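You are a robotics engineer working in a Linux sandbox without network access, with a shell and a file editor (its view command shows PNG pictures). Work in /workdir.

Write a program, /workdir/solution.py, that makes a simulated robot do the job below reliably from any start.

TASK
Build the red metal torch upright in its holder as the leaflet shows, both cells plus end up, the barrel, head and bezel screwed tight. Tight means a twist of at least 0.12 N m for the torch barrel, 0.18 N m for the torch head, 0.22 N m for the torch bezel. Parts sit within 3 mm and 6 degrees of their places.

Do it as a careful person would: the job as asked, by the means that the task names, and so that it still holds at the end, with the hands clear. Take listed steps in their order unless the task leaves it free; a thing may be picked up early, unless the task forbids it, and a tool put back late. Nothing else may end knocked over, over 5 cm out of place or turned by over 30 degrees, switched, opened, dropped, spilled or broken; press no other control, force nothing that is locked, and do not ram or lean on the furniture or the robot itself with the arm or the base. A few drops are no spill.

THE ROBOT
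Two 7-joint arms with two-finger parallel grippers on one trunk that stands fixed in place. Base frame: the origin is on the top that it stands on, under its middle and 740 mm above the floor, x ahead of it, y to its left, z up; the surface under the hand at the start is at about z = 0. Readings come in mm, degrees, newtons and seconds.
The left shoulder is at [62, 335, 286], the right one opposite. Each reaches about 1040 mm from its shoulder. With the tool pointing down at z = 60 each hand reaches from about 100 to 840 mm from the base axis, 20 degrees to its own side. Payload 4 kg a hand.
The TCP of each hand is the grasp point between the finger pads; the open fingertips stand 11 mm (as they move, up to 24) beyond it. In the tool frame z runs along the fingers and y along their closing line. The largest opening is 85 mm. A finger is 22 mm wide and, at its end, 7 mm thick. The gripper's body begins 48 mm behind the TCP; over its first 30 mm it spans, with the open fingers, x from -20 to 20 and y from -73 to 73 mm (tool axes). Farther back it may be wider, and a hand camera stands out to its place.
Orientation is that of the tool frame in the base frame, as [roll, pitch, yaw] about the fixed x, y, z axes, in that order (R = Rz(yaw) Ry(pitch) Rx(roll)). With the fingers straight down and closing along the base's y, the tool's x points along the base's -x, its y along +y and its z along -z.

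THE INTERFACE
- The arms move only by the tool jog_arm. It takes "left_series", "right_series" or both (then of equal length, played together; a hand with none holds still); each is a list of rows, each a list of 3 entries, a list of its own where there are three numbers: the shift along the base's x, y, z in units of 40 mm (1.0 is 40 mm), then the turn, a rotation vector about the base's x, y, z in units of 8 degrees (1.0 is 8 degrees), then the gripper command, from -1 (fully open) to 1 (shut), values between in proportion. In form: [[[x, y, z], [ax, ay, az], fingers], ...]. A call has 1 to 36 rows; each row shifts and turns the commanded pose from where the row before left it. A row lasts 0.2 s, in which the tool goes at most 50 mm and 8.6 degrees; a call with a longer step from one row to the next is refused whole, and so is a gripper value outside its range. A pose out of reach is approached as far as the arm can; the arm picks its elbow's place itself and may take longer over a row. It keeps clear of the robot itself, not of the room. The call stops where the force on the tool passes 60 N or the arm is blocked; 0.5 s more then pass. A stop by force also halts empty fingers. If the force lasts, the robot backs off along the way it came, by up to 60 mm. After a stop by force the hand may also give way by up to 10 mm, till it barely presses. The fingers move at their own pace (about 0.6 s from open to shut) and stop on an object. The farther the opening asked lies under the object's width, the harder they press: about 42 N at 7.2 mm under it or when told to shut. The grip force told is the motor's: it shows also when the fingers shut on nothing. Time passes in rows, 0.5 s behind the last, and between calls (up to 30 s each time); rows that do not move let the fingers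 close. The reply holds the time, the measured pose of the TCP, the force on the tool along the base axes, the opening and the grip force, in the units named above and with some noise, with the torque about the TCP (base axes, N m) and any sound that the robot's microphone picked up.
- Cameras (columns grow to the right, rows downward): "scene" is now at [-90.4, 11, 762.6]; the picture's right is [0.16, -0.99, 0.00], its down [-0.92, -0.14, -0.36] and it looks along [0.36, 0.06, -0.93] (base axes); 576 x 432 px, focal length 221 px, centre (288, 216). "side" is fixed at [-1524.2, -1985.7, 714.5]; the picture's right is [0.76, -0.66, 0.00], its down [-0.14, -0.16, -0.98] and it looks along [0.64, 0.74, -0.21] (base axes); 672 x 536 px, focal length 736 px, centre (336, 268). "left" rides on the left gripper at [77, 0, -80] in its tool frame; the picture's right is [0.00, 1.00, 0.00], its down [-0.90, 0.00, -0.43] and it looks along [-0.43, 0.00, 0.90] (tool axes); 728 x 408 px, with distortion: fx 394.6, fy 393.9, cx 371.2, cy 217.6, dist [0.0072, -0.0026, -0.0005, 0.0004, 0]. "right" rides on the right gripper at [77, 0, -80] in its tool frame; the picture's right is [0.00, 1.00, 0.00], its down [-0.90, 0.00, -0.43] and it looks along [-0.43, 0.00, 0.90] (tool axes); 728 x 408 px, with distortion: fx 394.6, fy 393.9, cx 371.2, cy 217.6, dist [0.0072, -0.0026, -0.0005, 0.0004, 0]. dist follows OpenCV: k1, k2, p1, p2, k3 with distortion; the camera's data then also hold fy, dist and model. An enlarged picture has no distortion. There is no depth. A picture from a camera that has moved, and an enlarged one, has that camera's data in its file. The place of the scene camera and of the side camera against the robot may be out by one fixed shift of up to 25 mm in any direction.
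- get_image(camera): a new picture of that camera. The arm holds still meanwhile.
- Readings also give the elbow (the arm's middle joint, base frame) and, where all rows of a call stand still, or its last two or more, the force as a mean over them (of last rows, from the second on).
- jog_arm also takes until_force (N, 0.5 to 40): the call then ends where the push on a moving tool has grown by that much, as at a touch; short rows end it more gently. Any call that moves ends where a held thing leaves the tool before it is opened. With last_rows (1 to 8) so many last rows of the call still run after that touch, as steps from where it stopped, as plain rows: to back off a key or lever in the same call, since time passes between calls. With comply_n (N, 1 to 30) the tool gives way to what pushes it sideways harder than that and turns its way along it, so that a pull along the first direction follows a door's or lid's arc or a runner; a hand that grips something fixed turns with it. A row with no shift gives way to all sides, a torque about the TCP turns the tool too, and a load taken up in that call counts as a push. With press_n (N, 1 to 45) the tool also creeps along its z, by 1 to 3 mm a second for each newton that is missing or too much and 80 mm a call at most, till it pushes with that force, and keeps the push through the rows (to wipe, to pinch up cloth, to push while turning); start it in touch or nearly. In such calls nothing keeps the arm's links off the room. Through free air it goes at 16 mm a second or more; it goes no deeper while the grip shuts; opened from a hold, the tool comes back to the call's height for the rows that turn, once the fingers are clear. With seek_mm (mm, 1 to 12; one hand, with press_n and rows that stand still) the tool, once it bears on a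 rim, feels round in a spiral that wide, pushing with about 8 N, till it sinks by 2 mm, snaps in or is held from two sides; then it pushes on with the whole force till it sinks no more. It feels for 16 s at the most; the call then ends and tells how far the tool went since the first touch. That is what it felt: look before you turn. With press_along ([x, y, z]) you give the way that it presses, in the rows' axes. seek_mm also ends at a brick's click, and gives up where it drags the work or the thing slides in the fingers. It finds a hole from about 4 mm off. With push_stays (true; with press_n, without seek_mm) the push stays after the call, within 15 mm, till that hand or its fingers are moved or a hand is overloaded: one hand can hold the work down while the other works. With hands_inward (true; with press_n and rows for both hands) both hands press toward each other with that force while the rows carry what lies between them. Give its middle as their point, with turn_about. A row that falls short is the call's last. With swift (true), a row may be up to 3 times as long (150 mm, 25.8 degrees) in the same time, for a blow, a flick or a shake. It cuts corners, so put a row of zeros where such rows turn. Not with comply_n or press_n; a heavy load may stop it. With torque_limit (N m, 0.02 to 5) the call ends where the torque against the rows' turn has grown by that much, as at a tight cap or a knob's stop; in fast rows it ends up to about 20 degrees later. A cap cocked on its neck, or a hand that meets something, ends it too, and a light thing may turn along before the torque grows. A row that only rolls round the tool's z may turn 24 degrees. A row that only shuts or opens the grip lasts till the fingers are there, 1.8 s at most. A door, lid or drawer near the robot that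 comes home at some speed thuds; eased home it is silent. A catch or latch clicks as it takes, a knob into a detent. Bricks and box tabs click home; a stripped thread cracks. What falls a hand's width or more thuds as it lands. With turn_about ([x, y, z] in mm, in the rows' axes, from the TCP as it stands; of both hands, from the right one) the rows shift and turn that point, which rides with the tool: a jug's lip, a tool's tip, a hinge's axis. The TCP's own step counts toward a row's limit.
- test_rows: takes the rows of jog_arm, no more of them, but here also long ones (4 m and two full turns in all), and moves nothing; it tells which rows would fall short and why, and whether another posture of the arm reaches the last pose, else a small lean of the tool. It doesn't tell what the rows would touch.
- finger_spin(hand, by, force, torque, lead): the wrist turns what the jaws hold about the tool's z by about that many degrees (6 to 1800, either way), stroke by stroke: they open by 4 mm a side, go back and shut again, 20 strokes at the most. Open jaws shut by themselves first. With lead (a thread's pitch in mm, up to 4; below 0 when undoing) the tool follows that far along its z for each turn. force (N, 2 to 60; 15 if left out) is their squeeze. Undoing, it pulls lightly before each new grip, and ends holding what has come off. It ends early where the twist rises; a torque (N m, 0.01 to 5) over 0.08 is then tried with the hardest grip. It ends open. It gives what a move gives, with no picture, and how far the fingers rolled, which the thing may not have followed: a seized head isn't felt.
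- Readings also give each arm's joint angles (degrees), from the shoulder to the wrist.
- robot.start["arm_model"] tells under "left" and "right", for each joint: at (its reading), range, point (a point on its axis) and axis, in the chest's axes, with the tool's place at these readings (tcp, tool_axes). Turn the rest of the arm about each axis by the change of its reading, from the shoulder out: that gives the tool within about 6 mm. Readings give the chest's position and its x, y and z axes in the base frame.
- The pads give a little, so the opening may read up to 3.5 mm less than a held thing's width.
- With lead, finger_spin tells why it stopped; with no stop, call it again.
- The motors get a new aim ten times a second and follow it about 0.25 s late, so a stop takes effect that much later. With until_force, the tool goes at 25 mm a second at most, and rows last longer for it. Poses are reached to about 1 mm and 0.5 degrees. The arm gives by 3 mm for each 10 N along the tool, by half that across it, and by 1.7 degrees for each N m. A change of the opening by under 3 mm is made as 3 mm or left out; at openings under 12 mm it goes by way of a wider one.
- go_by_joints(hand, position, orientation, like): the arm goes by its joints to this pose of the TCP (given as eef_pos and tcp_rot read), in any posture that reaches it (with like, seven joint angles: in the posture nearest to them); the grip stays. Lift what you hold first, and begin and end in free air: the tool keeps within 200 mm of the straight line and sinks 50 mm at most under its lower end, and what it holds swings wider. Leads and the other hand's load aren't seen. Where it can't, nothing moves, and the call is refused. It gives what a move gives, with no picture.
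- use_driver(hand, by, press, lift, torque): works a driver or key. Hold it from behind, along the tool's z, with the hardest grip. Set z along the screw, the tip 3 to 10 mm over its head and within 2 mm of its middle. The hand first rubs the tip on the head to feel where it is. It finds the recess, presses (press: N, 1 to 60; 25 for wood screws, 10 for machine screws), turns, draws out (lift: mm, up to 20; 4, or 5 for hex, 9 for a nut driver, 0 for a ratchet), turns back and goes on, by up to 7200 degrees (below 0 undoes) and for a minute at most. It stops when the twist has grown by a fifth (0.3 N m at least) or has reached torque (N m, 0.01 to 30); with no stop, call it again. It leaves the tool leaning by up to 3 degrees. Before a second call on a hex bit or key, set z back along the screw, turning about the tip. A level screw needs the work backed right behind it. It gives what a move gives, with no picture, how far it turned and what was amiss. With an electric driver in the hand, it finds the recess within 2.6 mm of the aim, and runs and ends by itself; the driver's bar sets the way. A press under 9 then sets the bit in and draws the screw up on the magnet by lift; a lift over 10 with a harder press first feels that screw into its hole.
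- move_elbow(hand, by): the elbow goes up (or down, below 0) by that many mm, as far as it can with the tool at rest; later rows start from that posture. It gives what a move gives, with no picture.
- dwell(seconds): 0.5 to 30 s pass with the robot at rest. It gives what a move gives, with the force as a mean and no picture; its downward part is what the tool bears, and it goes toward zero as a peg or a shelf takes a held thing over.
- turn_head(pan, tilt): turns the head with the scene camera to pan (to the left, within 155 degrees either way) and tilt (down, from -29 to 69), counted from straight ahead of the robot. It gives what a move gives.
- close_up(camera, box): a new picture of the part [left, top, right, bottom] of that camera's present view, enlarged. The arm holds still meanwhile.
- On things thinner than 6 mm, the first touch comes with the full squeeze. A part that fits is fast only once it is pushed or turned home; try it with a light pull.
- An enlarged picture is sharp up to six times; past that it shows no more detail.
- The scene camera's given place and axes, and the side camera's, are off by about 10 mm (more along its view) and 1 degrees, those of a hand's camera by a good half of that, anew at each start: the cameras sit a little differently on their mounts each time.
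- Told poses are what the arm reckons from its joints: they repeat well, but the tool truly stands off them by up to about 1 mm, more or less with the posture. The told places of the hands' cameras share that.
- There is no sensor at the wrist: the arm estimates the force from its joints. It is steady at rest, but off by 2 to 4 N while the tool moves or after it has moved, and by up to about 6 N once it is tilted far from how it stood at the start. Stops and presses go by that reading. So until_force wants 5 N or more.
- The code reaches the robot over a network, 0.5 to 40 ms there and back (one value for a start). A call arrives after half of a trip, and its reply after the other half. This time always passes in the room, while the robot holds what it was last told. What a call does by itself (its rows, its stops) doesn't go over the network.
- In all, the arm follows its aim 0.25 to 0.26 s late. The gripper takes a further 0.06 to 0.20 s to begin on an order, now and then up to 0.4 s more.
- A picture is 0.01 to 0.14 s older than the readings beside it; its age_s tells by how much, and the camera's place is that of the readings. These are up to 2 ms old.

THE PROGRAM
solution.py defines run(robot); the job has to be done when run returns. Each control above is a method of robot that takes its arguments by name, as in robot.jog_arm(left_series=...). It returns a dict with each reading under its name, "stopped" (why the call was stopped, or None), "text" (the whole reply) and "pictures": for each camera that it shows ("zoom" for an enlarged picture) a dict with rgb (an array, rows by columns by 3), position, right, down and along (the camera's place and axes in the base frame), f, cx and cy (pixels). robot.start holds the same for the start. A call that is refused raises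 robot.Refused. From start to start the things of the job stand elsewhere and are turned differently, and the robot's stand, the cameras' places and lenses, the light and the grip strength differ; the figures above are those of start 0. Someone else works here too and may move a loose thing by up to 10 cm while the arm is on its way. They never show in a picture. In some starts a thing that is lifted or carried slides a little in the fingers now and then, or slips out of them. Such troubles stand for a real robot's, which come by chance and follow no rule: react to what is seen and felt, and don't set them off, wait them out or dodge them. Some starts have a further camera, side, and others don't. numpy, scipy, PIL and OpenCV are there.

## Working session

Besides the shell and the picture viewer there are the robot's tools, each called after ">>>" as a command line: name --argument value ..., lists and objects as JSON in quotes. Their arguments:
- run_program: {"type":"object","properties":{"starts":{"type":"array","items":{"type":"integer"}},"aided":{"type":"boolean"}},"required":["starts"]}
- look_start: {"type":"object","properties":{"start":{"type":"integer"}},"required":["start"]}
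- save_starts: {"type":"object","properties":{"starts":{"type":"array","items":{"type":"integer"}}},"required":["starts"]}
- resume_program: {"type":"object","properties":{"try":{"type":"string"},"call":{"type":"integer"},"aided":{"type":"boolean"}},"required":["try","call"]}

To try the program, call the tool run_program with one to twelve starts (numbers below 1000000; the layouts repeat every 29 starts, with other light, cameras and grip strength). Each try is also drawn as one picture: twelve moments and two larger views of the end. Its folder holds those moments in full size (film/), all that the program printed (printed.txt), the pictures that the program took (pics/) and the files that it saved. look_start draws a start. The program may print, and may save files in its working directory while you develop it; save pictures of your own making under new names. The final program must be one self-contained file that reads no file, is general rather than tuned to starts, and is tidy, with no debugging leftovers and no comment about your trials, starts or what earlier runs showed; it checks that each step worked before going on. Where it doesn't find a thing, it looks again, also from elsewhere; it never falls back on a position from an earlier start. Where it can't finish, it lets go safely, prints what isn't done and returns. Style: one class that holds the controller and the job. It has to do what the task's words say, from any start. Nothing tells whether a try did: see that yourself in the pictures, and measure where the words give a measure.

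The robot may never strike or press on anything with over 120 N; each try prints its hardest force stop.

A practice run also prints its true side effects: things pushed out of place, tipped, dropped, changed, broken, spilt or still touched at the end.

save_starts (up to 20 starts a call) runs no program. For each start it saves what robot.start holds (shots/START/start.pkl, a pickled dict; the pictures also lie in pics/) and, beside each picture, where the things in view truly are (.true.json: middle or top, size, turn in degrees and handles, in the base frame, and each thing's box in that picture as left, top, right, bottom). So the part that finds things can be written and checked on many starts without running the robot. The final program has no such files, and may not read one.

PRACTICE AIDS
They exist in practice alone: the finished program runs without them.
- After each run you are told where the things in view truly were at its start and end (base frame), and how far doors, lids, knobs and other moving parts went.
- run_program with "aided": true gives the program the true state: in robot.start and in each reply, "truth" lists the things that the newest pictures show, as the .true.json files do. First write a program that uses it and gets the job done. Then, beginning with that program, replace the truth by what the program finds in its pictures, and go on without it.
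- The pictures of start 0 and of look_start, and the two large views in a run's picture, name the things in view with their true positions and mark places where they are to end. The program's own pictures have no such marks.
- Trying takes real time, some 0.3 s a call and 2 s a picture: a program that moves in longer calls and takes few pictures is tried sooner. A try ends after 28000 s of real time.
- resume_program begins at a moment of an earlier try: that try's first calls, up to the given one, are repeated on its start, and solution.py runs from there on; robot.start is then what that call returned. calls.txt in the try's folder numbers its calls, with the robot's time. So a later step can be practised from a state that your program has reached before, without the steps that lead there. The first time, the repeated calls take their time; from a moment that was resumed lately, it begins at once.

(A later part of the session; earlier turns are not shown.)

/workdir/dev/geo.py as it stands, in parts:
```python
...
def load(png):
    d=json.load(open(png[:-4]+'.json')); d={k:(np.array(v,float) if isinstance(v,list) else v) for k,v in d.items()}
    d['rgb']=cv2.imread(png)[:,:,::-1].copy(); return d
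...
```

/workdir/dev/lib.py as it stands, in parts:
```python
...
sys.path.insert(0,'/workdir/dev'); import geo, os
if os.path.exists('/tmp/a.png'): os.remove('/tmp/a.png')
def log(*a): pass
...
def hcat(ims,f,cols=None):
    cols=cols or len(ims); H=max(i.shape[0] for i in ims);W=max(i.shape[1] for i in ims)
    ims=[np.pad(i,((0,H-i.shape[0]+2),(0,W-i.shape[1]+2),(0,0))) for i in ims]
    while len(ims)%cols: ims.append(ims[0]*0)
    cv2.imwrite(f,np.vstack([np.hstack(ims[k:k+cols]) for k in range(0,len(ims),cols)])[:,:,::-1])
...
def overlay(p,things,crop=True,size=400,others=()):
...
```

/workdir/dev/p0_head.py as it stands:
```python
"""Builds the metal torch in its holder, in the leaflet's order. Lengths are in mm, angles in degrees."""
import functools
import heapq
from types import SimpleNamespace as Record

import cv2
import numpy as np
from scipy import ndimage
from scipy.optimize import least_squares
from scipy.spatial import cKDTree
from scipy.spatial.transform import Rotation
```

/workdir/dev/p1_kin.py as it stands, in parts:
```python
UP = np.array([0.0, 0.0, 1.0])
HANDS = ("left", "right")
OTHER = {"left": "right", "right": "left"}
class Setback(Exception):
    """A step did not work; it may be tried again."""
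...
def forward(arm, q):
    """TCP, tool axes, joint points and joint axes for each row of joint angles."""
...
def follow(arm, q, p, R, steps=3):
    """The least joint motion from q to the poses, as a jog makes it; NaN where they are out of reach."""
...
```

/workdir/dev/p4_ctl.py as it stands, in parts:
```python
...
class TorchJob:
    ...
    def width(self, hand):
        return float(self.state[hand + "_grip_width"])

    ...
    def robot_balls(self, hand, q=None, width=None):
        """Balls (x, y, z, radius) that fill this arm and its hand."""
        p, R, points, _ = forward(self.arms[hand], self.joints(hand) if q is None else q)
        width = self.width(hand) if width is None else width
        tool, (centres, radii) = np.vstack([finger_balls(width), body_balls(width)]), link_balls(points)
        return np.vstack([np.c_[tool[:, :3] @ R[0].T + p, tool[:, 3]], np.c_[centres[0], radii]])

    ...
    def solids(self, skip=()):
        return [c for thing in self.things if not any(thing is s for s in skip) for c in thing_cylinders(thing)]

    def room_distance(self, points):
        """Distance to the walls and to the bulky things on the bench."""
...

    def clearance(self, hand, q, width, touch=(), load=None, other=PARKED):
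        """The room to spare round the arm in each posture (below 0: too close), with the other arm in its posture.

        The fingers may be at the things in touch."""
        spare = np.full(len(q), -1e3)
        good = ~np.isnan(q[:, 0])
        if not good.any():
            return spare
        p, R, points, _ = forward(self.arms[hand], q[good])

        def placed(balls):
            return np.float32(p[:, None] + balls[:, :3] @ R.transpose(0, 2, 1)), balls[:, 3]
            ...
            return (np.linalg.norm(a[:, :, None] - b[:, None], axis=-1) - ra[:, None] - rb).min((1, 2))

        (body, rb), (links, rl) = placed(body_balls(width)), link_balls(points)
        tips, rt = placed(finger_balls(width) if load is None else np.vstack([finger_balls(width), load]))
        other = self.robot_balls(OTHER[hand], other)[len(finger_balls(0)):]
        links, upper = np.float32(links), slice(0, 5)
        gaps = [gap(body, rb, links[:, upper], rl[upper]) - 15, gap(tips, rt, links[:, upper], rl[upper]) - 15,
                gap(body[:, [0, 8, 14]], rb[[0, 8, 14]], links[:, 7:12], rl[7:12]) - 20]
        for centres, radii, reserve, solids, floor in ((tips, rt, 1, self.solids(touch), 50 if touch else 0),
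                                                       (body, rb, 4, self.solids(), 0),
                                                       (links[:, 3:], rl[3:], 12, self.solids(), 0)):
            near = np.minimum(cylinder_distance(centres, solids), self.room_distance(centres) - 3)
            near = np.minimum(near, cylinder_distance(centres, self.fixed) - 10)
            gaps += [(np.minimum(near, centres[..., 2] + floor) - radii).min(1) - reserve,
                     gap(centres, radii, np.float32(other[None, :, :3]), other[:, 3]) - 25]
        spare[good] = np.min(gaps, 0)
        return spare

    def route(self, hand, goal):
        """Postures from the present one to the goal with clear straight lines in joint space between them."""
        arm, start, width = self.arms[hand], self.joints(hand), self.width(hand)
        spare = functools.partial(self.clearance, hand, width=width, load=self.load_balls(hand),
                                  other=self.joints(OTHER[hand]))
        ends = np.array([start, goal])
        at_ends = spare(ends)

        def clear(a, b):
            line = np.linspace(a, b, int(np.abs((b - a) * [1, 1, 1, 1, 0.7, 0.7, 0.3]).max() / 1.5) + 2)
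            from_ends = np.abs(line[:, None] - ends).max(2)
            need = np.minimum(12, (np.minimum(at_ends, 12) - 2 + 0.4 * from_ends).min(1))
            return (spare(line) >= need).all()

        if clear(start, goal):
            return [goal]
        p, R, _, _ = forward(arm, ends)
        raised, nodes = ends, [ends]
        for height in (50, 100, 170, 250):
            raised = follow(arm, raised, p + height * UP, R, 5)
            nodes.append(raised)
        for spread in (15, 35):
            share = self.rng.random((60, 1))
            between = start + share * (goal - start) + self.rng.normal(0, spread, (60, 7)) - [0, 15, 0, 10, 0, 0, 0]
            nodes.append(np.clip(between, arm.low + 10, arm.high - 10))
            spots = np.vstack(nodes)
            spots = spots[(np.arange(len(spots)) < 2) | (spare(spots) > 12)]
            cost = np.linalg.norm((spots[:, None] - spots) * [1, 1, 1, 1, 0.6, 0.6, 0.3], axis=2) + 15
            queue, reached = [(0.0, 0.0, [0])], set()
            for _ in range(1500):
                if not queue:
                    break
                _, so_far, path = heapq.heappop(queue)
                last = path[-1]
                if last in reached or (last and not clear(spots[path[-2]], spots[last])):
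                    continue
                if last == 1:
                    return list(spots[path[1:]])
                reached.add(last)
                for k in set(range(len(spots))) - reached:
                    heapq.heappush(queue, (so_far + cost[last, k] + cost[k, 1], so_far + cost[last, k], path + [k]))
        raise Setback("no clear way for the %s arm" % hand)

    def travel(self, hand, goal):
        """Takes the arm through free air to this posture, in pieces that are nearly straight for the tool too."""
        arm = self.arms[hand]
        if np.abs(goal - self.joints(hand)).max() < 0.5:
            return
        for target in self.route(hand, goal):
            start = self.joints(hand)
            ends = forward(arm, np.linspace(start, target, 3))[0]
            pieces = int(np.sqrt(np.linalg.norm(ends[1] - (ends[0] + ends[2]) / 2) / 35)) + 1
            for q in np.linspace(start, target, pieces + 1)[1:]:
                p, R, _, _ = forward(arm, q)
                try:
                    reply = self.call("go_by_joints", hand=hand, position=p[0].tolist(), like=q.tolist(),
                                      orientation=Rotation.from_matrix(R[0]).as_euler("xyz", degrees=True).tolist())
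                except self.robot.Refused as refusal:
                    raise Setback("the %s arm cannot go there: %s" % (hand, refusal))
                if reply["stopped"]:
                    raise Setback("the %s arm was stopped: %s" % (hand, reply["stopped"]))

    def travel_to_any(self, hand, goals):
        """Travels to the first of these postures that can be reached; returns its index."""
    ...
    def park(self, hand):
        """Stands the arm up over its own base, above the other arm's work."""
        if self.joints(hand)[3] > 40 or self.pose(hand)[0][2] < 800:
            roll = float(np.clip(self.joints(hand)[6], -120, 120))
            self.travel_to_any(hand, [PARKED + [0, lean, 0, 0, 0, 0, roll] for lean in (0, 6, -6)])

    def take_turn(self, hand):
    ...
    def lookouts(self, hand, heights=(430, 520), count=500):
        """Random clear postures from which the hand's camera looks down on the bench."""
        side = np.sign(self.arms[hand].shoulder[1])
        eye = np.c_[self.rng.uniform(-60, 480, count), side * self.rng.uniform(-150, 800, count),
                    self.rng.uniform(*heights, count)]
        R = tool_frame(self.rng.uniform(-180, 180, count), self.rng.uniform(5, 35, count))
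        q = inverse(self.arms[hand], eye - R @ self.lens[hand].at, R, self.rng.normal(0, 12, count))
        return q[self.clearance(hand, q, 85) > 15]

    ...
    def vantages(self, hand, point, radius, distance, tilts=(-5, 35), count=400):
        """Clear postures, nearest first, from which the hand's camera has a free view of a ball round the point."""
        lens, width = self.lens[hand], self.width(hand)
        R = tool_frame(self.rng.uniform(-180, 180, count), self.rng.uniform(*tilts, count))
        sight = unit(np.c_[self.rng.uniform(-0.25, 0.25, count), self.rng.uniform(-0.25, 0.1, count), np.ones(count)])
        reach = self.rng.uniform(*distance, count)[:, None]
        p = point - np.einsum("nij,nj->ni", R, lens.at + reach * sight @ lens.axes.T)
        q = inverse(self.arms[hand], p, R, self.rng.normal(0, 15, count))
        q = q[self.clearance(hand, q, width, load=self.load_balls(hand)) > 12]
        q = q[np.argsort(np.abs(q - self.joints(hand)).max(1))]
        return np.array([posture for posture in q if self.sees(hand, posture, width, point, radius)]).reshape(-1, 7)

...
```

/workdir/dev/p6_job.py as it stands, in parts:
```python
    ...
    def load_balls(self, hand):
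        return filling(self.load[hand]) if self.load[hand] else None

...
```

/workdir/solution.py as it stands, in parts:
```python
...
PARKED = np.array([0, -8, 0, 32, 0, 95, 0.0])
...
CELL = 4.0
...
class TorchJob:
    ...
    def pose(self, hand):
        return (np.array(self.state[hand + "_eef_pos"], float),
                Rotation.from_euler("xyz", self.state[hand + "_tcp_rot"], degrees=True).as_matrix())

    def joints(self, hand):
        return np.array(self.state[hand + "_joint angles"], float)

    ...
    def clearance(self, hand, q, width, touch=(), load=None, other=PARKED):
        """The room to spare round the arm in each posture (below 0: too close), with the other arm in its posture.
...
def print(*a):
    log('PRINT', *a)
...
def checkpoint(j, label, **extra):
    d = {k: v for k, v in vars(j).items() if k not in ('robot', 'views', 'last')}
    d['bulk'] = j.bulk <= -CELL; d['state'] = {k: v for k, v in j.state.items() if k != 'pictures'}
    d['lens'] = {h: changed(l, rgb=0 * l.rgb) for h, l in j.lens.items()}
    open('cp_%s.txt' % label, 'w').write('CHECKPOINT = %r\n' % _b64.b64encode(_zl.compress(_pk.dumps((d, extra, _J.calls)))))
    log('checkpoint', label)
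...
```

```bash
cd /workdir; cat runs/019*/log.txt | cut -c1-260
```

```text
[12 18] PRINT no clear way for the left arm
[14 22] PRINT no clear way for the left arm
[45 96] cal fits [np.float64(0.92), np.float64(0.84), np.float64(0.84), np.float64(0.85), np.float64(0.89)] [-0.06 -0.27  0.6  -0.5  -0.28 -0.49 -0.09  0.22 -0.08  0.42  0.04  0.52 -0.21  0.43 -0.59]
[45 96] calibrated right [-7.36 -6.21  1.99  0.26  0.12 -0.33] [174.98 -19.47   0.  ]
[64 151] cal fits [np.float64(0.89), np.float64(0.9), np.float64(0.88), np.float64(0.89), np.float64(0.92)] [ 0.1   0.16  0.46 -0.03  0.02 -0.19 -0.13  0.17 -0.05 -0.69 -0.94 -0.68  0.3  -0.17  0.53]
[64 151] calibrated left [-3.85  2.26 -3.86  0.51 -0.08  0.21] [174.83 -20.77   0.  ]
[64 151] checkpoint ready
[64 151] plan cap right 24 17.53 72.45 seat
[64 151] PRINT no clear way for the left arm
[64 151] PRINT no clear way for the left arm
[64 151] PRINT no clear way for the left arm
[64 151] PRINT the left arm reaches none of the poses
[64 151] plan cap right 24 17.53 72.45 seat
[64 151] PRINT no clear way for the left arm
[64 151] PRINT no clear way for the left arm
[64 151] PRINT no clear way for the left arm
[64 151] PRINT the left arm reaches none of the poses
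[64 151] plan cap right 24 17.53 72.45 seat
[64 151] PRINT no clear way for the left arm
[64 151] PRINT no clear way for the left arm
[64 151] PRINT no clear way for the left arm
[64 151] PRINT the left arm reaches none of the poses
[64 151] plan cap right 24 17.53 72.45 seat
[64 151] PRINT no clear way for the left arm
[64 151] PRINT no clear way for the left arm
[64 151] PRINT no clear way for the left arm
[64 151] PRINT the left arm reaches none of the poses
[64 151] plan cap right 24 17.53 72.45 seat
[64 151] PRINT no clear way for the left arm
[64 151] PRINT no clear way for the left arm
[64 151] PRINT no clear way for the left arm
[64 151] PRINT the left arm reaches none of the poses
[64 151] plan cap right 24 17.53 72.45 seat
[64 151] PRINT no clear way for the left arm
[64 151] PRINT no clear way for the left arm
[64 151] PRINT no clear way for the left arm
[64 151] PRINT the left arm reaches none of the poses
[64 151] plan cap right 24 17.53 72.45 seat
[64 151] PRINT no clear way for the left arm
[64 151] PRINT no clear way for the left arm
[64 151] PRINT no clear way for the left arm
[64 151] PRINT the left arm reaches none of the poses
[64 151] plan cap right 24 17.53 72.45 seat
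[64 151] PRINT no clear way for the left arm
[64 151] PRINT no clear way for the left arm
[64 151] PRINT no clear way for the left arm
[64 151] PRINT the left arm reaches none of the poses
[64 151] plan cap right 24 17.53 72.45 seat
[64 151] PRINT no clear way for the left arm
[73 201]    measure cap [ 2.64  3.58 -0.89] lean 0.0 fit 0.92 like 1.12
[78 208]    measure cap [ 0.2   0.17 -1.75] lean 0.0 fit 0.82 like 1.19
[83 214] gripped cap p [160.3 272.2  41.6] F [-1.1 -0.1  2. ] T [ 0.1  -0.26 -0.05] w 32.0 41.40
[84 214]    in hand [-1.59  0.97  0.86] [ 0.15 -0.32  0.01] fit 0.81 32.00
[86 215]    in hand [-0.04 -0.15  0.16] [0.18 0.01 0.02] fit 0.80 32.00
[89 220]    in hand [ 0.73 -0.12  0.22] [ 0.13 -0.01  0.06] fit 0.81 32.00
[90 220]    measure holder [-0.1   1.43  0.27] lean 0.0 fit 0.87 like 1.98
[94 223]    in hand [1.06 0.12 0.11] [ 0.14  0.19 -0.02] fit 0.83 32.00
[99 231] lowered cap False [174.53 -19.53   7.45] p [178.3 -21.9  49.4] F [-0.4 -0.5  8. ] T [ 0.01 -0.15 -0.04] w 32.0
[103 235]    measure cap [-0.    3.1  -1.52] lean 2.3 fit 1.00 like 1.11
[104 235] in place? cap [-0.    3.1  -1.52] [([175.0, -20.0], 8.0, 90.0, 0)]
[104 235] checkpoint cap
[104 235] plan barrel left 55.00 69.60 45.31 [ 264. -120.    0.]
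[109 248] PRINT no clear way for the left arm
[109 248] plan barrel left 55.00 69.60 45.31 [ 264. -120.    0.]
[110 255] PRINT no clear way for the left arm
[110 255] plan barrel left 55.00 69.60 45.30 [ 264. -120.    0.]
[111 261] PRINT no clear way for the left arm
[111 261] plan barrel left 55.00 69.60 45.31 [ 264. -120.    0.]
[112 266] PRINT no clear way for the left arm
[112 266] plan barrel left 55.00 69.60 45.30 [ 264. -120.    0.]
[113 272] PRINT no clear way for the left arm
[113 272] plan barrel left 55.00 69.60 45.31 [ 264. -120.    0.]
[120 291]    measure barrel [ -5.47   4.52 -10.24] lean 85.9 fit 0.75 like 1.61
[125 296]    measure barrel [-0.16  0.95  2.47] lean 86.6 fit 0.52 like 1.25
[130 304] gripped barrel p [ 308.1 -119.6   25.6] F [-1.4 -0.2  3.9] T [-0.18 -0.03  0.08] w 32.5 41.00
[131 304]    in hand [-4.69 -0.7   2.34] [-0.03 -0.01 -0.05] fit 0.66 32.50
[133 306]    in hand [-1.88  0.07  1.4 ] [ 0.02 -0.15  0.03] fit 0.67 32.50
[144 324] set down barrel [ 264.21 -119.97    8.16] p [ 252.4 -123.5   86.5] F [-0.7  1.   0.3] T [-0.08  0.   -0.04] w 32.5
[146 327] plan barrel left 0 86.00 7.14 seat
[151 334]    measure barrel [-9.73 -4.77 -0.06] lean 0.0 fit 0.52 like -0.70
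[152 334]    new place bezel [ 243.51 -139.15    0.  ] 0.00 0.76 1
[152 334] PRINT the barrel is not where it was
[160 347]    new place bezel [ 156.48 -166.64    0.  ] 0.00 1.50 1
[198 422] PRINT no clear way for the left arm
[209 442]    new place barrel [ 254.54 -117.88    0.  ] 0.00 0.73 0
[209 442] plan barrel left 0 86.00 7.19 seat
[217 457]    measure barrel [ 1.48 -3.96 -0.64] lean 0.0 fit 0.66 like -0.20
[222 461]    measure barrel [-1.16 -0.44 -0.86] lean 0.0 fit 0.88 like 0.05
[227 469] gripped barrel p [ 256.6 -121.7  109.8] F [-0.1 -1.1  0.3] T [ 0.21 -0.01  0.16] w 32.5 41.50
[228 469]    in hand [ 1.07 -0.35  1.53] [-0.15  0.46  0.  ] fit 0.70 32.50
[230 471]    in hand [ 0.02 -0.08 -0.  ] [-0.01 -0.11  0.  ] fit 0.82 32.50
[232 473]    in hand [-0.38  0.1   0.62] [-0.11  0.07  0.  ] fit 0.82 32.50
[233 473]    measure cap [ 0.15  0.47 -0.82] lean 0.0 fit 0.98 like 1.05
[237 476]    in hand [ 1.46 -0.01 -0.26] [ 0.03  0.61 -0.  ] fit 0.81 32.50
[242 483] lowered barrel True [174.59 -20.14  34.62] p [175.2 -20.1 144.6] F [-0.2  0.2  2.2] T [ 0.13 -0.1   0.  ] w 32.5
[246 486]    measure barrel [-0.47 -0.79 -0.45] lean 0.3 fit 0.92 like 1.27
[247 486] in place? barrel [-0.47 -0.79 -0.45] [([175.0, -20.0], 35.0, 166.0, 0)]
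[247 486] checkpoint barrel_placed
[247 486] strokes left 0 180.00 1.43
[250 489]    measure barrel [-0.17 -0.24 -0.26] lean 0.0 fit 0.87 like 1.10
[255 492]    measure barrel [-0.36  0.38 -0.66] lean 0.0 fit 0.96 like 1.29
[267 507] stroke 60 120 120 twist 0.01 p [174.6 -21.2 143.8] F [-0.1  0.4  0. ] T [ 0.2  -0.02  0.08] w 32.5 [] [ 56.   22.9 -20.6 113.9  10.8  45.5 157.1] [([175.0, -20.0], 34.0, 46.0, 0)]
[275 518] stroke 110.00 120 240 twist 0.06 p [174.3 -21.2 143. ] F [-1.2  0.7 -0.1] T [-0.09 -0.02  0.09] w 32.5 [] [ 54.3  23.3 -23.3 113.9  12.7  45.7 165. ] [([175.0, -20.0], 34.0, -75.0, 0)]
[283 530] stroke 120.00 120.00 360.00 twist 0.06 p [174.5 -20.4 143.3] F [-0.9  0.8 -0.6] T [0.17 0.02 0.08] w 32.0 [] [ 55.2  22.6 -21.6 114.7  11.7  44.6 166.2] [([175.0, -20.0], 33.0, 165.0, 0)]
[291 542] stroke 120.00 120.00 480.00 twist 0.02 p [174.2 -20.7 143.3] F [ 0.   0.4 -1.1] T [ 0.14 -0.06  0.07] w 32.5 [] [ 54.9  22.9 -22.  114.3  11.6  45.  166.1] [([175.0, -20.0], 33.0, 45.0, 0)]
[299 554] stroke 120.00 120.00 600.00 twist 0.01 p [174.1 -20.4 142.1] F [-1.5 -0.3 -0.1] T [ 0.16 -0.34  0.  ] w 32.5 [] [ 54.6  23.1 -22.6 114.4  12.3  45.  165.1] [([175.0, -20.0], 32.0, -74.0, 0)]
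[307 565] stroke 120.00 120.00 720.00 twist -0.04 p [174.2 -21.2 141.9] F [-0.5 -0.2 -0.7] T [0.4  0.01 0.13] w 32.0 [] [ 54.4  23.2 -23.  114.4  12.8  44.8 165. ] [([175.0, -20.0], 32.0, 166.0, 0)]
[315 577] stroke 120.00 120.00 840.00 twist 0.01 p [174.8 -21.7 141.5] F [-0.9  1.   0.4] T [ 0.04 -0.31  0.08] w 32.5 [] [ 55.6  23.  -21.3 114.6  11.9  44.4 165.7] [([175.0, -20.0], 31.0, 47.0, 0)]
[323 589] stroke 120.00 120.00 960.00 twist -0.01 p [175.2 -20.4 141.5] F [-0.7 -0.4  0. ] T [ 0.32 -0.14  0.02] w 32.5 [] [ 55.1  23.  -21.6 114.6  11.7  44.4 165.7] [([175.0, -20.0], 31.0, -73.0, 0)]
[331 601] stroke 120.00 120.00 1080.00 twist 0.21 p [174.5 -19.5 141.3] F [-0.2  1.7 -0.6] T [0.18 0.07 0.34] w 32.0 [] [ 54.2  23.2 -22.8 114.6  12.3  44.5 165.1] [([175.0, -20.0], 30.0, 168.0, 0)]
[339 612] stroke 120.00 120.00 1200.00 twist 0.05 p [175.8 -21.3 142. ] F [-1.   0.5  0.7] T [-0.08 -0.12  0.14] w 32.5 [] [ 55.4  22.9 -21.3 114.4  11.6  44.5 166.2] [([175.0, -20.0], 30.0, 163.0, 0)]
[347 624] stroke 120.00 120.00 1320.00 twist 0.05 p [175.2 -20.6 142.5] F [-1.2 -1.4  0. ] T [ 0.25 -0.21  0.11] w 32.5 [] [ 55.3  22.9 -21.4 114.3  11.7  44.9 165.9] [([175.0, -20.0], 30.0, 163.0, 0)]
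[355 636] stroke 120.00 120.00 1440.00 twist 0.11 p [174.4 -21.4 141.4] F [ 0.7 -0.5  0.4] T [ 0.31 -0.15  0.16] w 32.5 [] [ 54.7  23.3 -22.2 114.2  11.9  44.9 165.5] [([175.0, -20.0], 30.0, 163.0, 0)]
[363 647] stroke 120.00 120.00 1560.00 twist 0.04 p [175.2 -22.8 141.2] F [ 0.4  0.1 -0.4] T [ 0.08 -0.02  0.04] w 32.5 [] [ 55.2  23.1 -21.5 114.4  11.5  44.4 166.2] [([175.0, -20.0], 30.0, 163.0, 0)]
[371 659] stroke 120.00 120.00 1680.00 twist 0.06 p [174.9 -20.7 140.7] F [ 0.2 -0.1 -0.8] T [ 0.07 -0.17 -0.04] w 32.5 [] [ 54.8  23.1 -22.3 114.7  12.4  44.3 165.3] [([175.0, -20.0], 30.0, 163.0, 0)]
[379 670] stroke 120.00 120.00 1800.00 twist 0.00 p [174.5 -21.3 141.7] F [0.6 0.4 0.2] T [ 0.09 -0.08  0.17] w 32.5 [] [ 54.5  22.9 -22.6 114.7  12.4  44.2 164.8] [([175.0, -20.0], 30.0, 163.0, 0)]
[387 683] stroke 120.00 120.00 1920.00 twist 0.04 p [174.8 -20.6 141.1] F [ 1.3  0.4 -0.6] T [ 0.14 -0.04  0.14] w 32.5 [] [ 55.5  22.9 -21.4 114.7  11.8  44.2 165.8] [([175.0, -20.0], 30.0, 164.0, 0)]
[395 694] stroke 120.00 120.00 2040.00 twist 0.09 p [174.9 -20.3 141. ] F [-0.2  0.8 -0.7] T [ 0.05 -0.39  0.15] w 32.5 [] [ 56.1  23.  -20.7 114.5  11.3  44.7 166.1] [([175.0, -20.0], 30.0, 163.0, 0)]
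[397 696] Traceback (most recent call last):
  File "solution.py", line 1695, in run
    if step.name not in done: j.build(step)
                              ~~~~~~~^^^^^^
  File "solution.py", line 1633, in build
    self.screw(step, part)
    ~~~~~~~~~~^^^^^^^^^^^^
  File "solution.py", line 1568, in screw
    raise Setback("the %s does not get tight" % step.name)
<run_path>.Setback: the barrel does not get tight
```

```bash
cd /workdir; ls -la --time-style=full-iso runs/019_start0/{solution.py,cp_ready.txt,cp_cap.txt,cp_barrel_placed.txt,log.txt,film.png} runs/010_start*/views.pkl | cut -c30-; cat >> dev/lib.py <<'E'
import zlib, base64
def rd(*a): return ''
def load_cp(f):
    g={}; exec(open(f).read(),g); d,extra,calls=pickle.loads(zlib.decompress(base64.b64decode(g['CHECKPOINT'])))
    j=TorchJob.__new__(TorchJob); vars(j).update(d); j.robot=None; j.views=[]
    j.bulk=np.float32(ndimage.distance_transform_edt(~j.bulk,(CELL,CELL,2*CELL)))-CELL
    return j
def kept(run,ks=None,size=300,cols=5,name=None):
    ims=[]
    for f in sorted(glob.glob(glob.glob('/workdir/runs/%s*'%run)[0]+'/k*.pkl')):
        k=int(f[-7:-4]); p,T,c,tag=pickle.load(open(f,'rb'))
        if (ks is None or c in ks) and (name is None or T[0].name==name):
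            im=overlay(p,T,size=size,others=tag); cv2.putText(im,'k%d call %d'%(k,c),(3,30),0,.5,(255,255,0)); ims.append(im)
    hcat(ims,'/tmp/a.png',min(cols,len(ims)))
def kload(run,call):
    for f in sorted(glob.glob(glob.glob('/workdir/runs/%s*'%run)[0]+'/k*.pkl')):
        p,T,c,tag=pickle.load(open(f,'rb'))
        if c==call: return p,T[0],tag
E
python3 - <<'E'
exec(open('dev/lib.py').read())
j=load_cp('runs/019_start0/cp_ready.txt')
q=j.joints('left'); print(q,j.pose('left')[0],j.room)
line=np.linspace(q,PARKED+[0,0,0,0,0,0,np.clip(q[6],-120,120)],30); print(j.clearance('left',line,85,other=j.joints('right')))
kept('019',range(110,228))
E
```

```text
791 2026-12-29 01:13:03.925627649 +0000 runs/010_start0/views.pkl
791 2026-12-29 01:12:59.721627448 +0000 runs/010_start11/views.pkl
715 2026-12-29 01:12:49.401626954 +0000 runs/010_start15/views.pkl
861 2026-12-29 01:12:55.413627242 +0000 runs/010_start17/views.pkl
712 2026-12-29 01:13:02.445627578 +0000 runs/010_start21/views.pkl
864 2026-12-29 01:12:56.993627317 +0000 runs/010_start23/views.pkl
937 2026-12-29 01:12:58.241627377 +0000 runs/010_start27/views.pkl
791 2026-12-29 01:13:05.693627733 +0000 runs/010_start3/views.pkl
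705 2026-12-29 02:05:50.313779022 +0000 runs/019_start0/cp_barrel_placed.txt
745 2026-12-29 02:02:35.373769703 +0000 runs/019_start0/cp_cap.txt
745 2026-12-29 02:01:08.749765562 +0000 runs/019_start0/cp_ready.txt
757 1970-01-01 00:00:00.000000000 +0000 runs/019_start0/film.png
121 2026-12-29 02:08:27.457786535 +0000 runs/019_start0/log.txt
264 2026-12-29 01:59:06.370717379 +0000 runs/019_start0/solution.py
[ 99.5  19.6  43.5 123.6 -25.2  37.1  30.9] [209.1  -4.4 144.8] (array([-251., -992.]), array([547.64, 424.  ]))
[ 61.09  86.57  85.61  82.4   79.    75.43  71.73  67.93  64.08  60.2   56.33  52.51  37.44  23.65  11.75   1.96  -5.52 -10.52 -12.91 -12.58 -11.02  -7.26  -0.65   4.24
   2.95   2.52   2.95   4.27   6.47   9.55]
```

View /tmp/a.png

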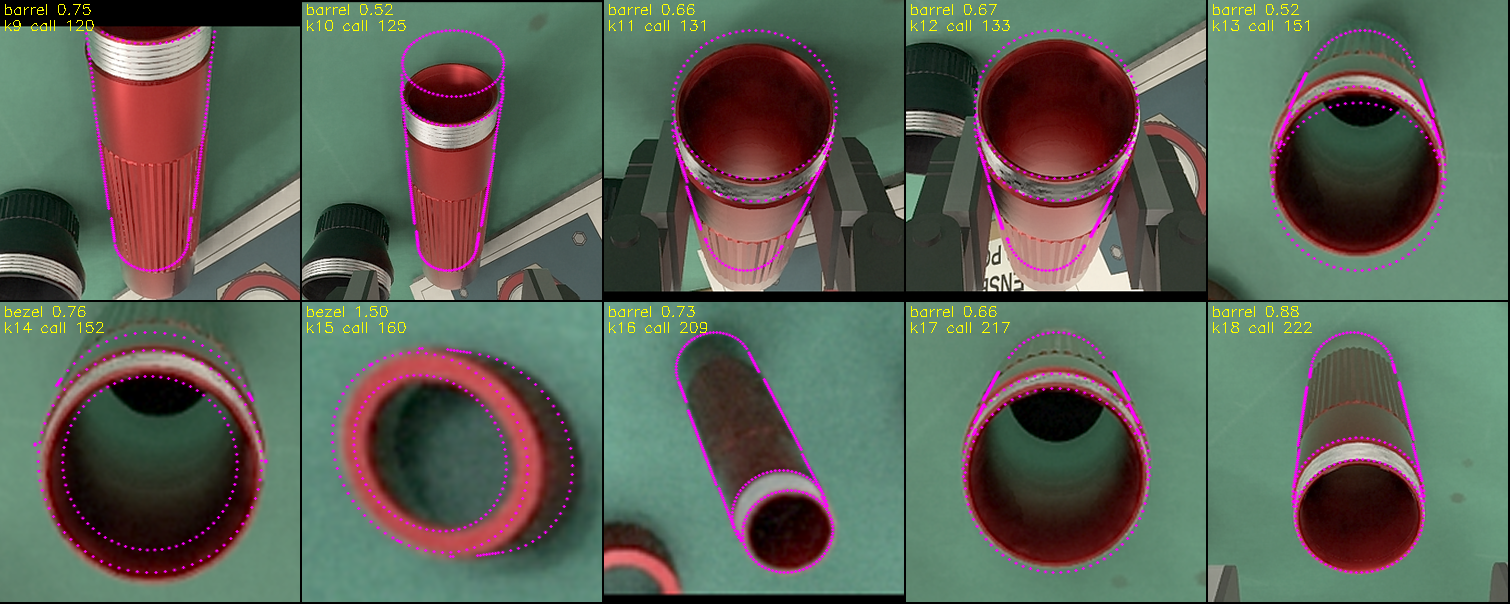

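```bash
cd /workdir; python3 - <<'E'
s=open('dev/p4_ctl.py').read()
a=s.index("    def route(self"); b=s.index("    def travel(self")
s=s[:a]+'''    def route(self, hand, goal):
        """Postures from the present one to the goal with clear straight lines in joint space between them."""
        arm, ends = self.arms[hand], np.array([self.joints(hand), goal])
        spare = functools.partial(self.clearance, hand, width=self.width(hand), load=self.load_balls(hand),
                                  other=self.joints(OTHER[hand]))
        at_ends, weights = spare(ends), np.array([1, 1, 1, 1, 0.7, 0.7, 0.3])

        def advance(a, b):
            """How far the arm gets from a toward b, and whether that is all the way."""
            line = np.linspace(a, b, int(np.abs((b - a) * weights).max() / 1.5) + 2)
            need = np.minimum(10, (np.minimum(at_ends, 10) - 2 + 0.25 * np.abs(line[:, None] - ends).max(2)).min(1))
            for first in range(0, len(line), 24):
                blocked = np.flatnonzero(spare(line[first:first + 24]) < need[first:first + 24])
                if len(blocked):
                    return line[max(first + blocked[0] - 3, 0)], False
            return b, True

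        def grow(paths, target):
            nearest = min(paths, key=lambda path: np.linalg.norm((path[-1] - target) * weights))
            reached, whole = advance(nearest[-1], target)
            paths.append(nearest + [reached])
            return whole

        def aim(tries):
            shares = self.rng.random(7) if tries % 3 else self.rng.random()
            scatter = self.rng.normal(0, 8 + tries / 8, 7) - self.rng.random() * np.array([0, 25, 0, 20, 0, 0, 0])
            return np.clip(ends[0] + shares * (goal - ends[0]) + scatter, arm.low + 10, arm.high - 10)

        if advance(*ends)[1]:
            return [goal]
        trees = [[[end]] for end in ends]
        p, R, _, _ = forward(arm, ends)
        for tree, raised in zip(trees, follow(arm, ends, p + 100 * UP, R, 6)):
            if not np.isnan(raised[0]):
                grow(tree, raised)
        for tries in range(500):
            grow(trees[tries % 2], aim(tries))
            if grow(trees[1 - tries % 2], trees[tries % 2][-1][-1]):
                break
        else:
            raise Setback("no clear way for the %s arm" % hand)
        path = trees[0][-1] + trees[1][-1][-2::-1]
        for _ in range(3):
            path = [q for a, b in zip(path, path[1:]) for q in np.linspace(a, b, 3, endpoint=False)] + [path[-1]]
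            short, k = [path[0]], 0
            while k < len(path) - 1:
                k = next((n for n in range(len(path) - 1, k + 1, -1) if advance(path[k], path[n])[1]), k + 1)
                short.append(path[k])
            path = short[::-1]
        return path[-2::-1]

'''+s[b:]
open('dev/p4_ctl.py','w').write(s)
s=open('dev/p0_head.py').read()
s=s.replace("import heapq\n","").replace("from scipy.spatial import cKDTree\n","")
open('dev/p0_head.py','w').write(s)
E
cat > /tmp/r.py <<'E'
exec(open('dev/lib.py').read())
j=load_cp('runs/019_start0/cp_ready.txt')
q=j.joints('left'); t0=time.time(); 
for n in (1,24,200):
    t0=time.time(); j.clearance('left',np.tile(q,(n,1)),85); print(n,time.time()-t0)
for k in range(5):
    t0=time.time(); r=j.route('left',PARKED+[0,0,0,0,0,0,30]); print(len(r),np.abs(np.diff([q]+r,axis=0)).max(1).sum(),time.time()-t0)
print(np.array(r))
for h in HANDS:
  j.state[OTHER[h]+'_joint angles']=PARKED
  Q=j.lookouts(h,(150,520),300)
  for k in range(12):
    j.state[h+'_joint angles']=Q[k]; t0=time.time()
    try: r=j.route(h,Q[k+12] if k%2 else PARKED); print(h,len(r),'%.0f/%.0f'%(np.abs(np.diff([Q[k]]+r,axis=0)).max(1).sum(),np.abs(Q[k]-r[-1]).max()),'%.1fs'%(time.time()-t0),end='; ')
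    except Setback: print('FAIL %.1f'%(time.time()-t0),Q[k],Q[k+12])
E
python3 /tmp/r.py
```

```text
1 0.006043195724487305
24 0.006654262542724609
200 0.025075435638427734Traceback (most recent call last):
  File "/tmp/r.py", line 7, in <module>
    t0=time.time(); r=j.route('left',PARKED+[0,0,0,0,0,0,30]); print(len(r),np.abs(np.diff([q]+r,axis=0)).max(1).sum(),time.time()-t0)
                      ~~~~~~~^^^^^^^^^^^^^^^^^^^^^^^^^^^^^^^^
  File "/tmp/all.py", line 916, in route
    raise Setback("no clear way for the %s arm" % hand)
Setback: no clear way for the left arm
```

```bash
cd /workdir; cat > /tmp/r2.py <<'E'
exec(open('dev/lib.py').read())
j=load_cp('runs/019_start0/cp_ready.txt')
print(j.joints('right'),j.bench,j.room)
for roll in (-120,-60,0,30,90):
    q=PARKED+[0,0,0,0,0,0,roll]; B=j.robot_balls('left',q,85); d=j.room_distance(B[:,:3])-B[:,3]
    print(roll,j.clearance('left',q[None],85),B[np.argmin(d)],d.min())
B=j.robot_balls('left',PARKED,85); print(B[-14:])
E
python3 /tmp/r2.py
```

```text
[  0.2  -7.7   0.   31.5   0.1  95.4 -27.1] [[ -64. -992.]
 [ 589.  424.]] (array([-251., -992.]), array([547.64, 424.  ]))
-120 [-5.15] [299.52 397.15 850.09  25.  ] 1.8511824197258875
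-60 [-5.17] [337.83 397.17 919.2   25.  ] 1.8312174847490041
0 [9.55] [367.32 390.25 850.86  14.  ] 19.75059496349354
30 [9.55] [  1.41 335.45 702.44  64.  ] 24.54579898869332
90 [9.55] [  1.41 335.45 702.44  64.  ] 24.54579898869332
[[ 59.99 335.42 285.7   64.  ]
 [ 51.62 335.43 345.23  58.  ]
 [ 43.26 335.43 404.77  50.  ]
 [ 34.89 335.44 464.3   50.  ]
 [ 26.52 335.44 523.84  50.  ]
 [ 18.15 335.45 583.37  50.  ]
 [  9.78 335.45 642.91  58.  ]
 [  1.41 335.45 702.44  64.  ]
 [ 22.73 334.36 750.3   56.  ]
 [ 44.05 333.28 798.17  48.  ]
 [ 65.37 332.19 846.03  44.  ]
 [ 86.69 331.1  893.89  44.  ]
 [108.   330.01 941.75  46.  ]
 [129.32 328.92 989.62  56.  ]]
```

```bash
cd /workdir; python3 - <<'E'
s=open('dev/p4_ctl.py').read()
s=s.replace("def clearance(self, hand, q, width, touch=(), load=None, other=PARKED):","def clearance(self, hand, q, width, touch=(), load=None, other=PARKED, margin=0):")
s=s.replace('''        The fingers may be at the things in touch."""''','''        The fingers may be at the things in touch; the hand and its load keep the margin besides."""''')
s=s.replace("((tips, rt, 1, self.solids(touch)","((tips, rt, 1 + margin, self.solids(touch)").replace("(body, rb, 4, self.solids(), 0)","(body, rb, 4 + margin, self.solids(), 0)")
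s=s.replace("other=self.joints(OTHER[hand]))\n        at_ends, w","other=self.joints(OTHER[hand]), margin=10)\n        at_ends, w")
s=s.replace("need = np.minimum(10, (np.minimum(at_ends, 10) - 2 + 0.25 *","need = np.minimum(0, (at_ends - 2 + 0.25 *")
s=s.replace('''        if self.joints(hand)[3] > 40 or self.pose(hand)[0][2] < 800:
            roll = float(np.clip(self.joints(hand)[6], -120, 120))
            self.travel_to_any(hand, [PARKED + [0, lean, 0, 0, 0, 0, roll] for lean in (0, 6, -6)])
''','''        if np.abs(self.joints(hand) - PARKED).max() > 10:
            self.travel_to_any(hand, [PARKED + [0, lean, 0, 0, 0, 0, 0] for lean in (0, 6, -6)])
''')
s=s.replace("return q[self.clearance(hand, q, 85) > 15]","return q[self.clearance(hand, q, 85, margin=12) > 3]")
s=s.replace("q = q[self.clearance(hand, q, width, load=self.load_balls(hand)) > 12]","q = q[self.clearance(hand, q, width, load=self.load_balls(hand), margin=15) > 3]")
open('dev/p4_ctl.py','w').write(s)
E
sed -i 's/PARKED+\[0,0,0,0,0,0,30\]/PARKED/' /tmp/r.py; python3 /tmp/r.py
```

```text
1 0.0048449039459228516
24 0.006264448165893555
200 0.02247762680053711
3 99.5 0.37188291549682617
3 99.5 0.3589468002319336
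3 102.81465019262968 0.58390212059021
3 103.17716030975114 0.6410467624664307
3 122.0064070565099 0.3596687316894531
[[ 45.74   1.02  13.79  50.52 -25.86  46.08  22.04]
 [ 25.04  -2.91   7.47  41.45 -14.64  67.21  12.55]
 [  0.    -8.     0.    32.     0.    95.     0.  ]]
left 1 149/149 0.0s; left 1 53/53 0.0s; left 2 126/86 0.4s; left 1 57/57 0.0s; left 2 129/129 0.2s; left 1 68/68 0.0s; left 1 133/133 0.0s; left 1 44/44 0.0s; left 1 164/164 0.0s; left 1 143/143 0.0s; left 2 129/129 0.2s; left 2 163/163 0.4s; right 2 161/161 0.2s; right 2 216/216 0.2s; right 1 116/116 0.0s; right 3 145/118 1.3s; right 2 166/166 0.1s; right 1 250/250 0.0s; right 2 163/163 0.1s; right 1 276/276 0.0s; right 1 82/82 0.0s; right 1 169/169 0.0s; right 1 123/123 0.0s; right 3 161/145 0.8s; 
```

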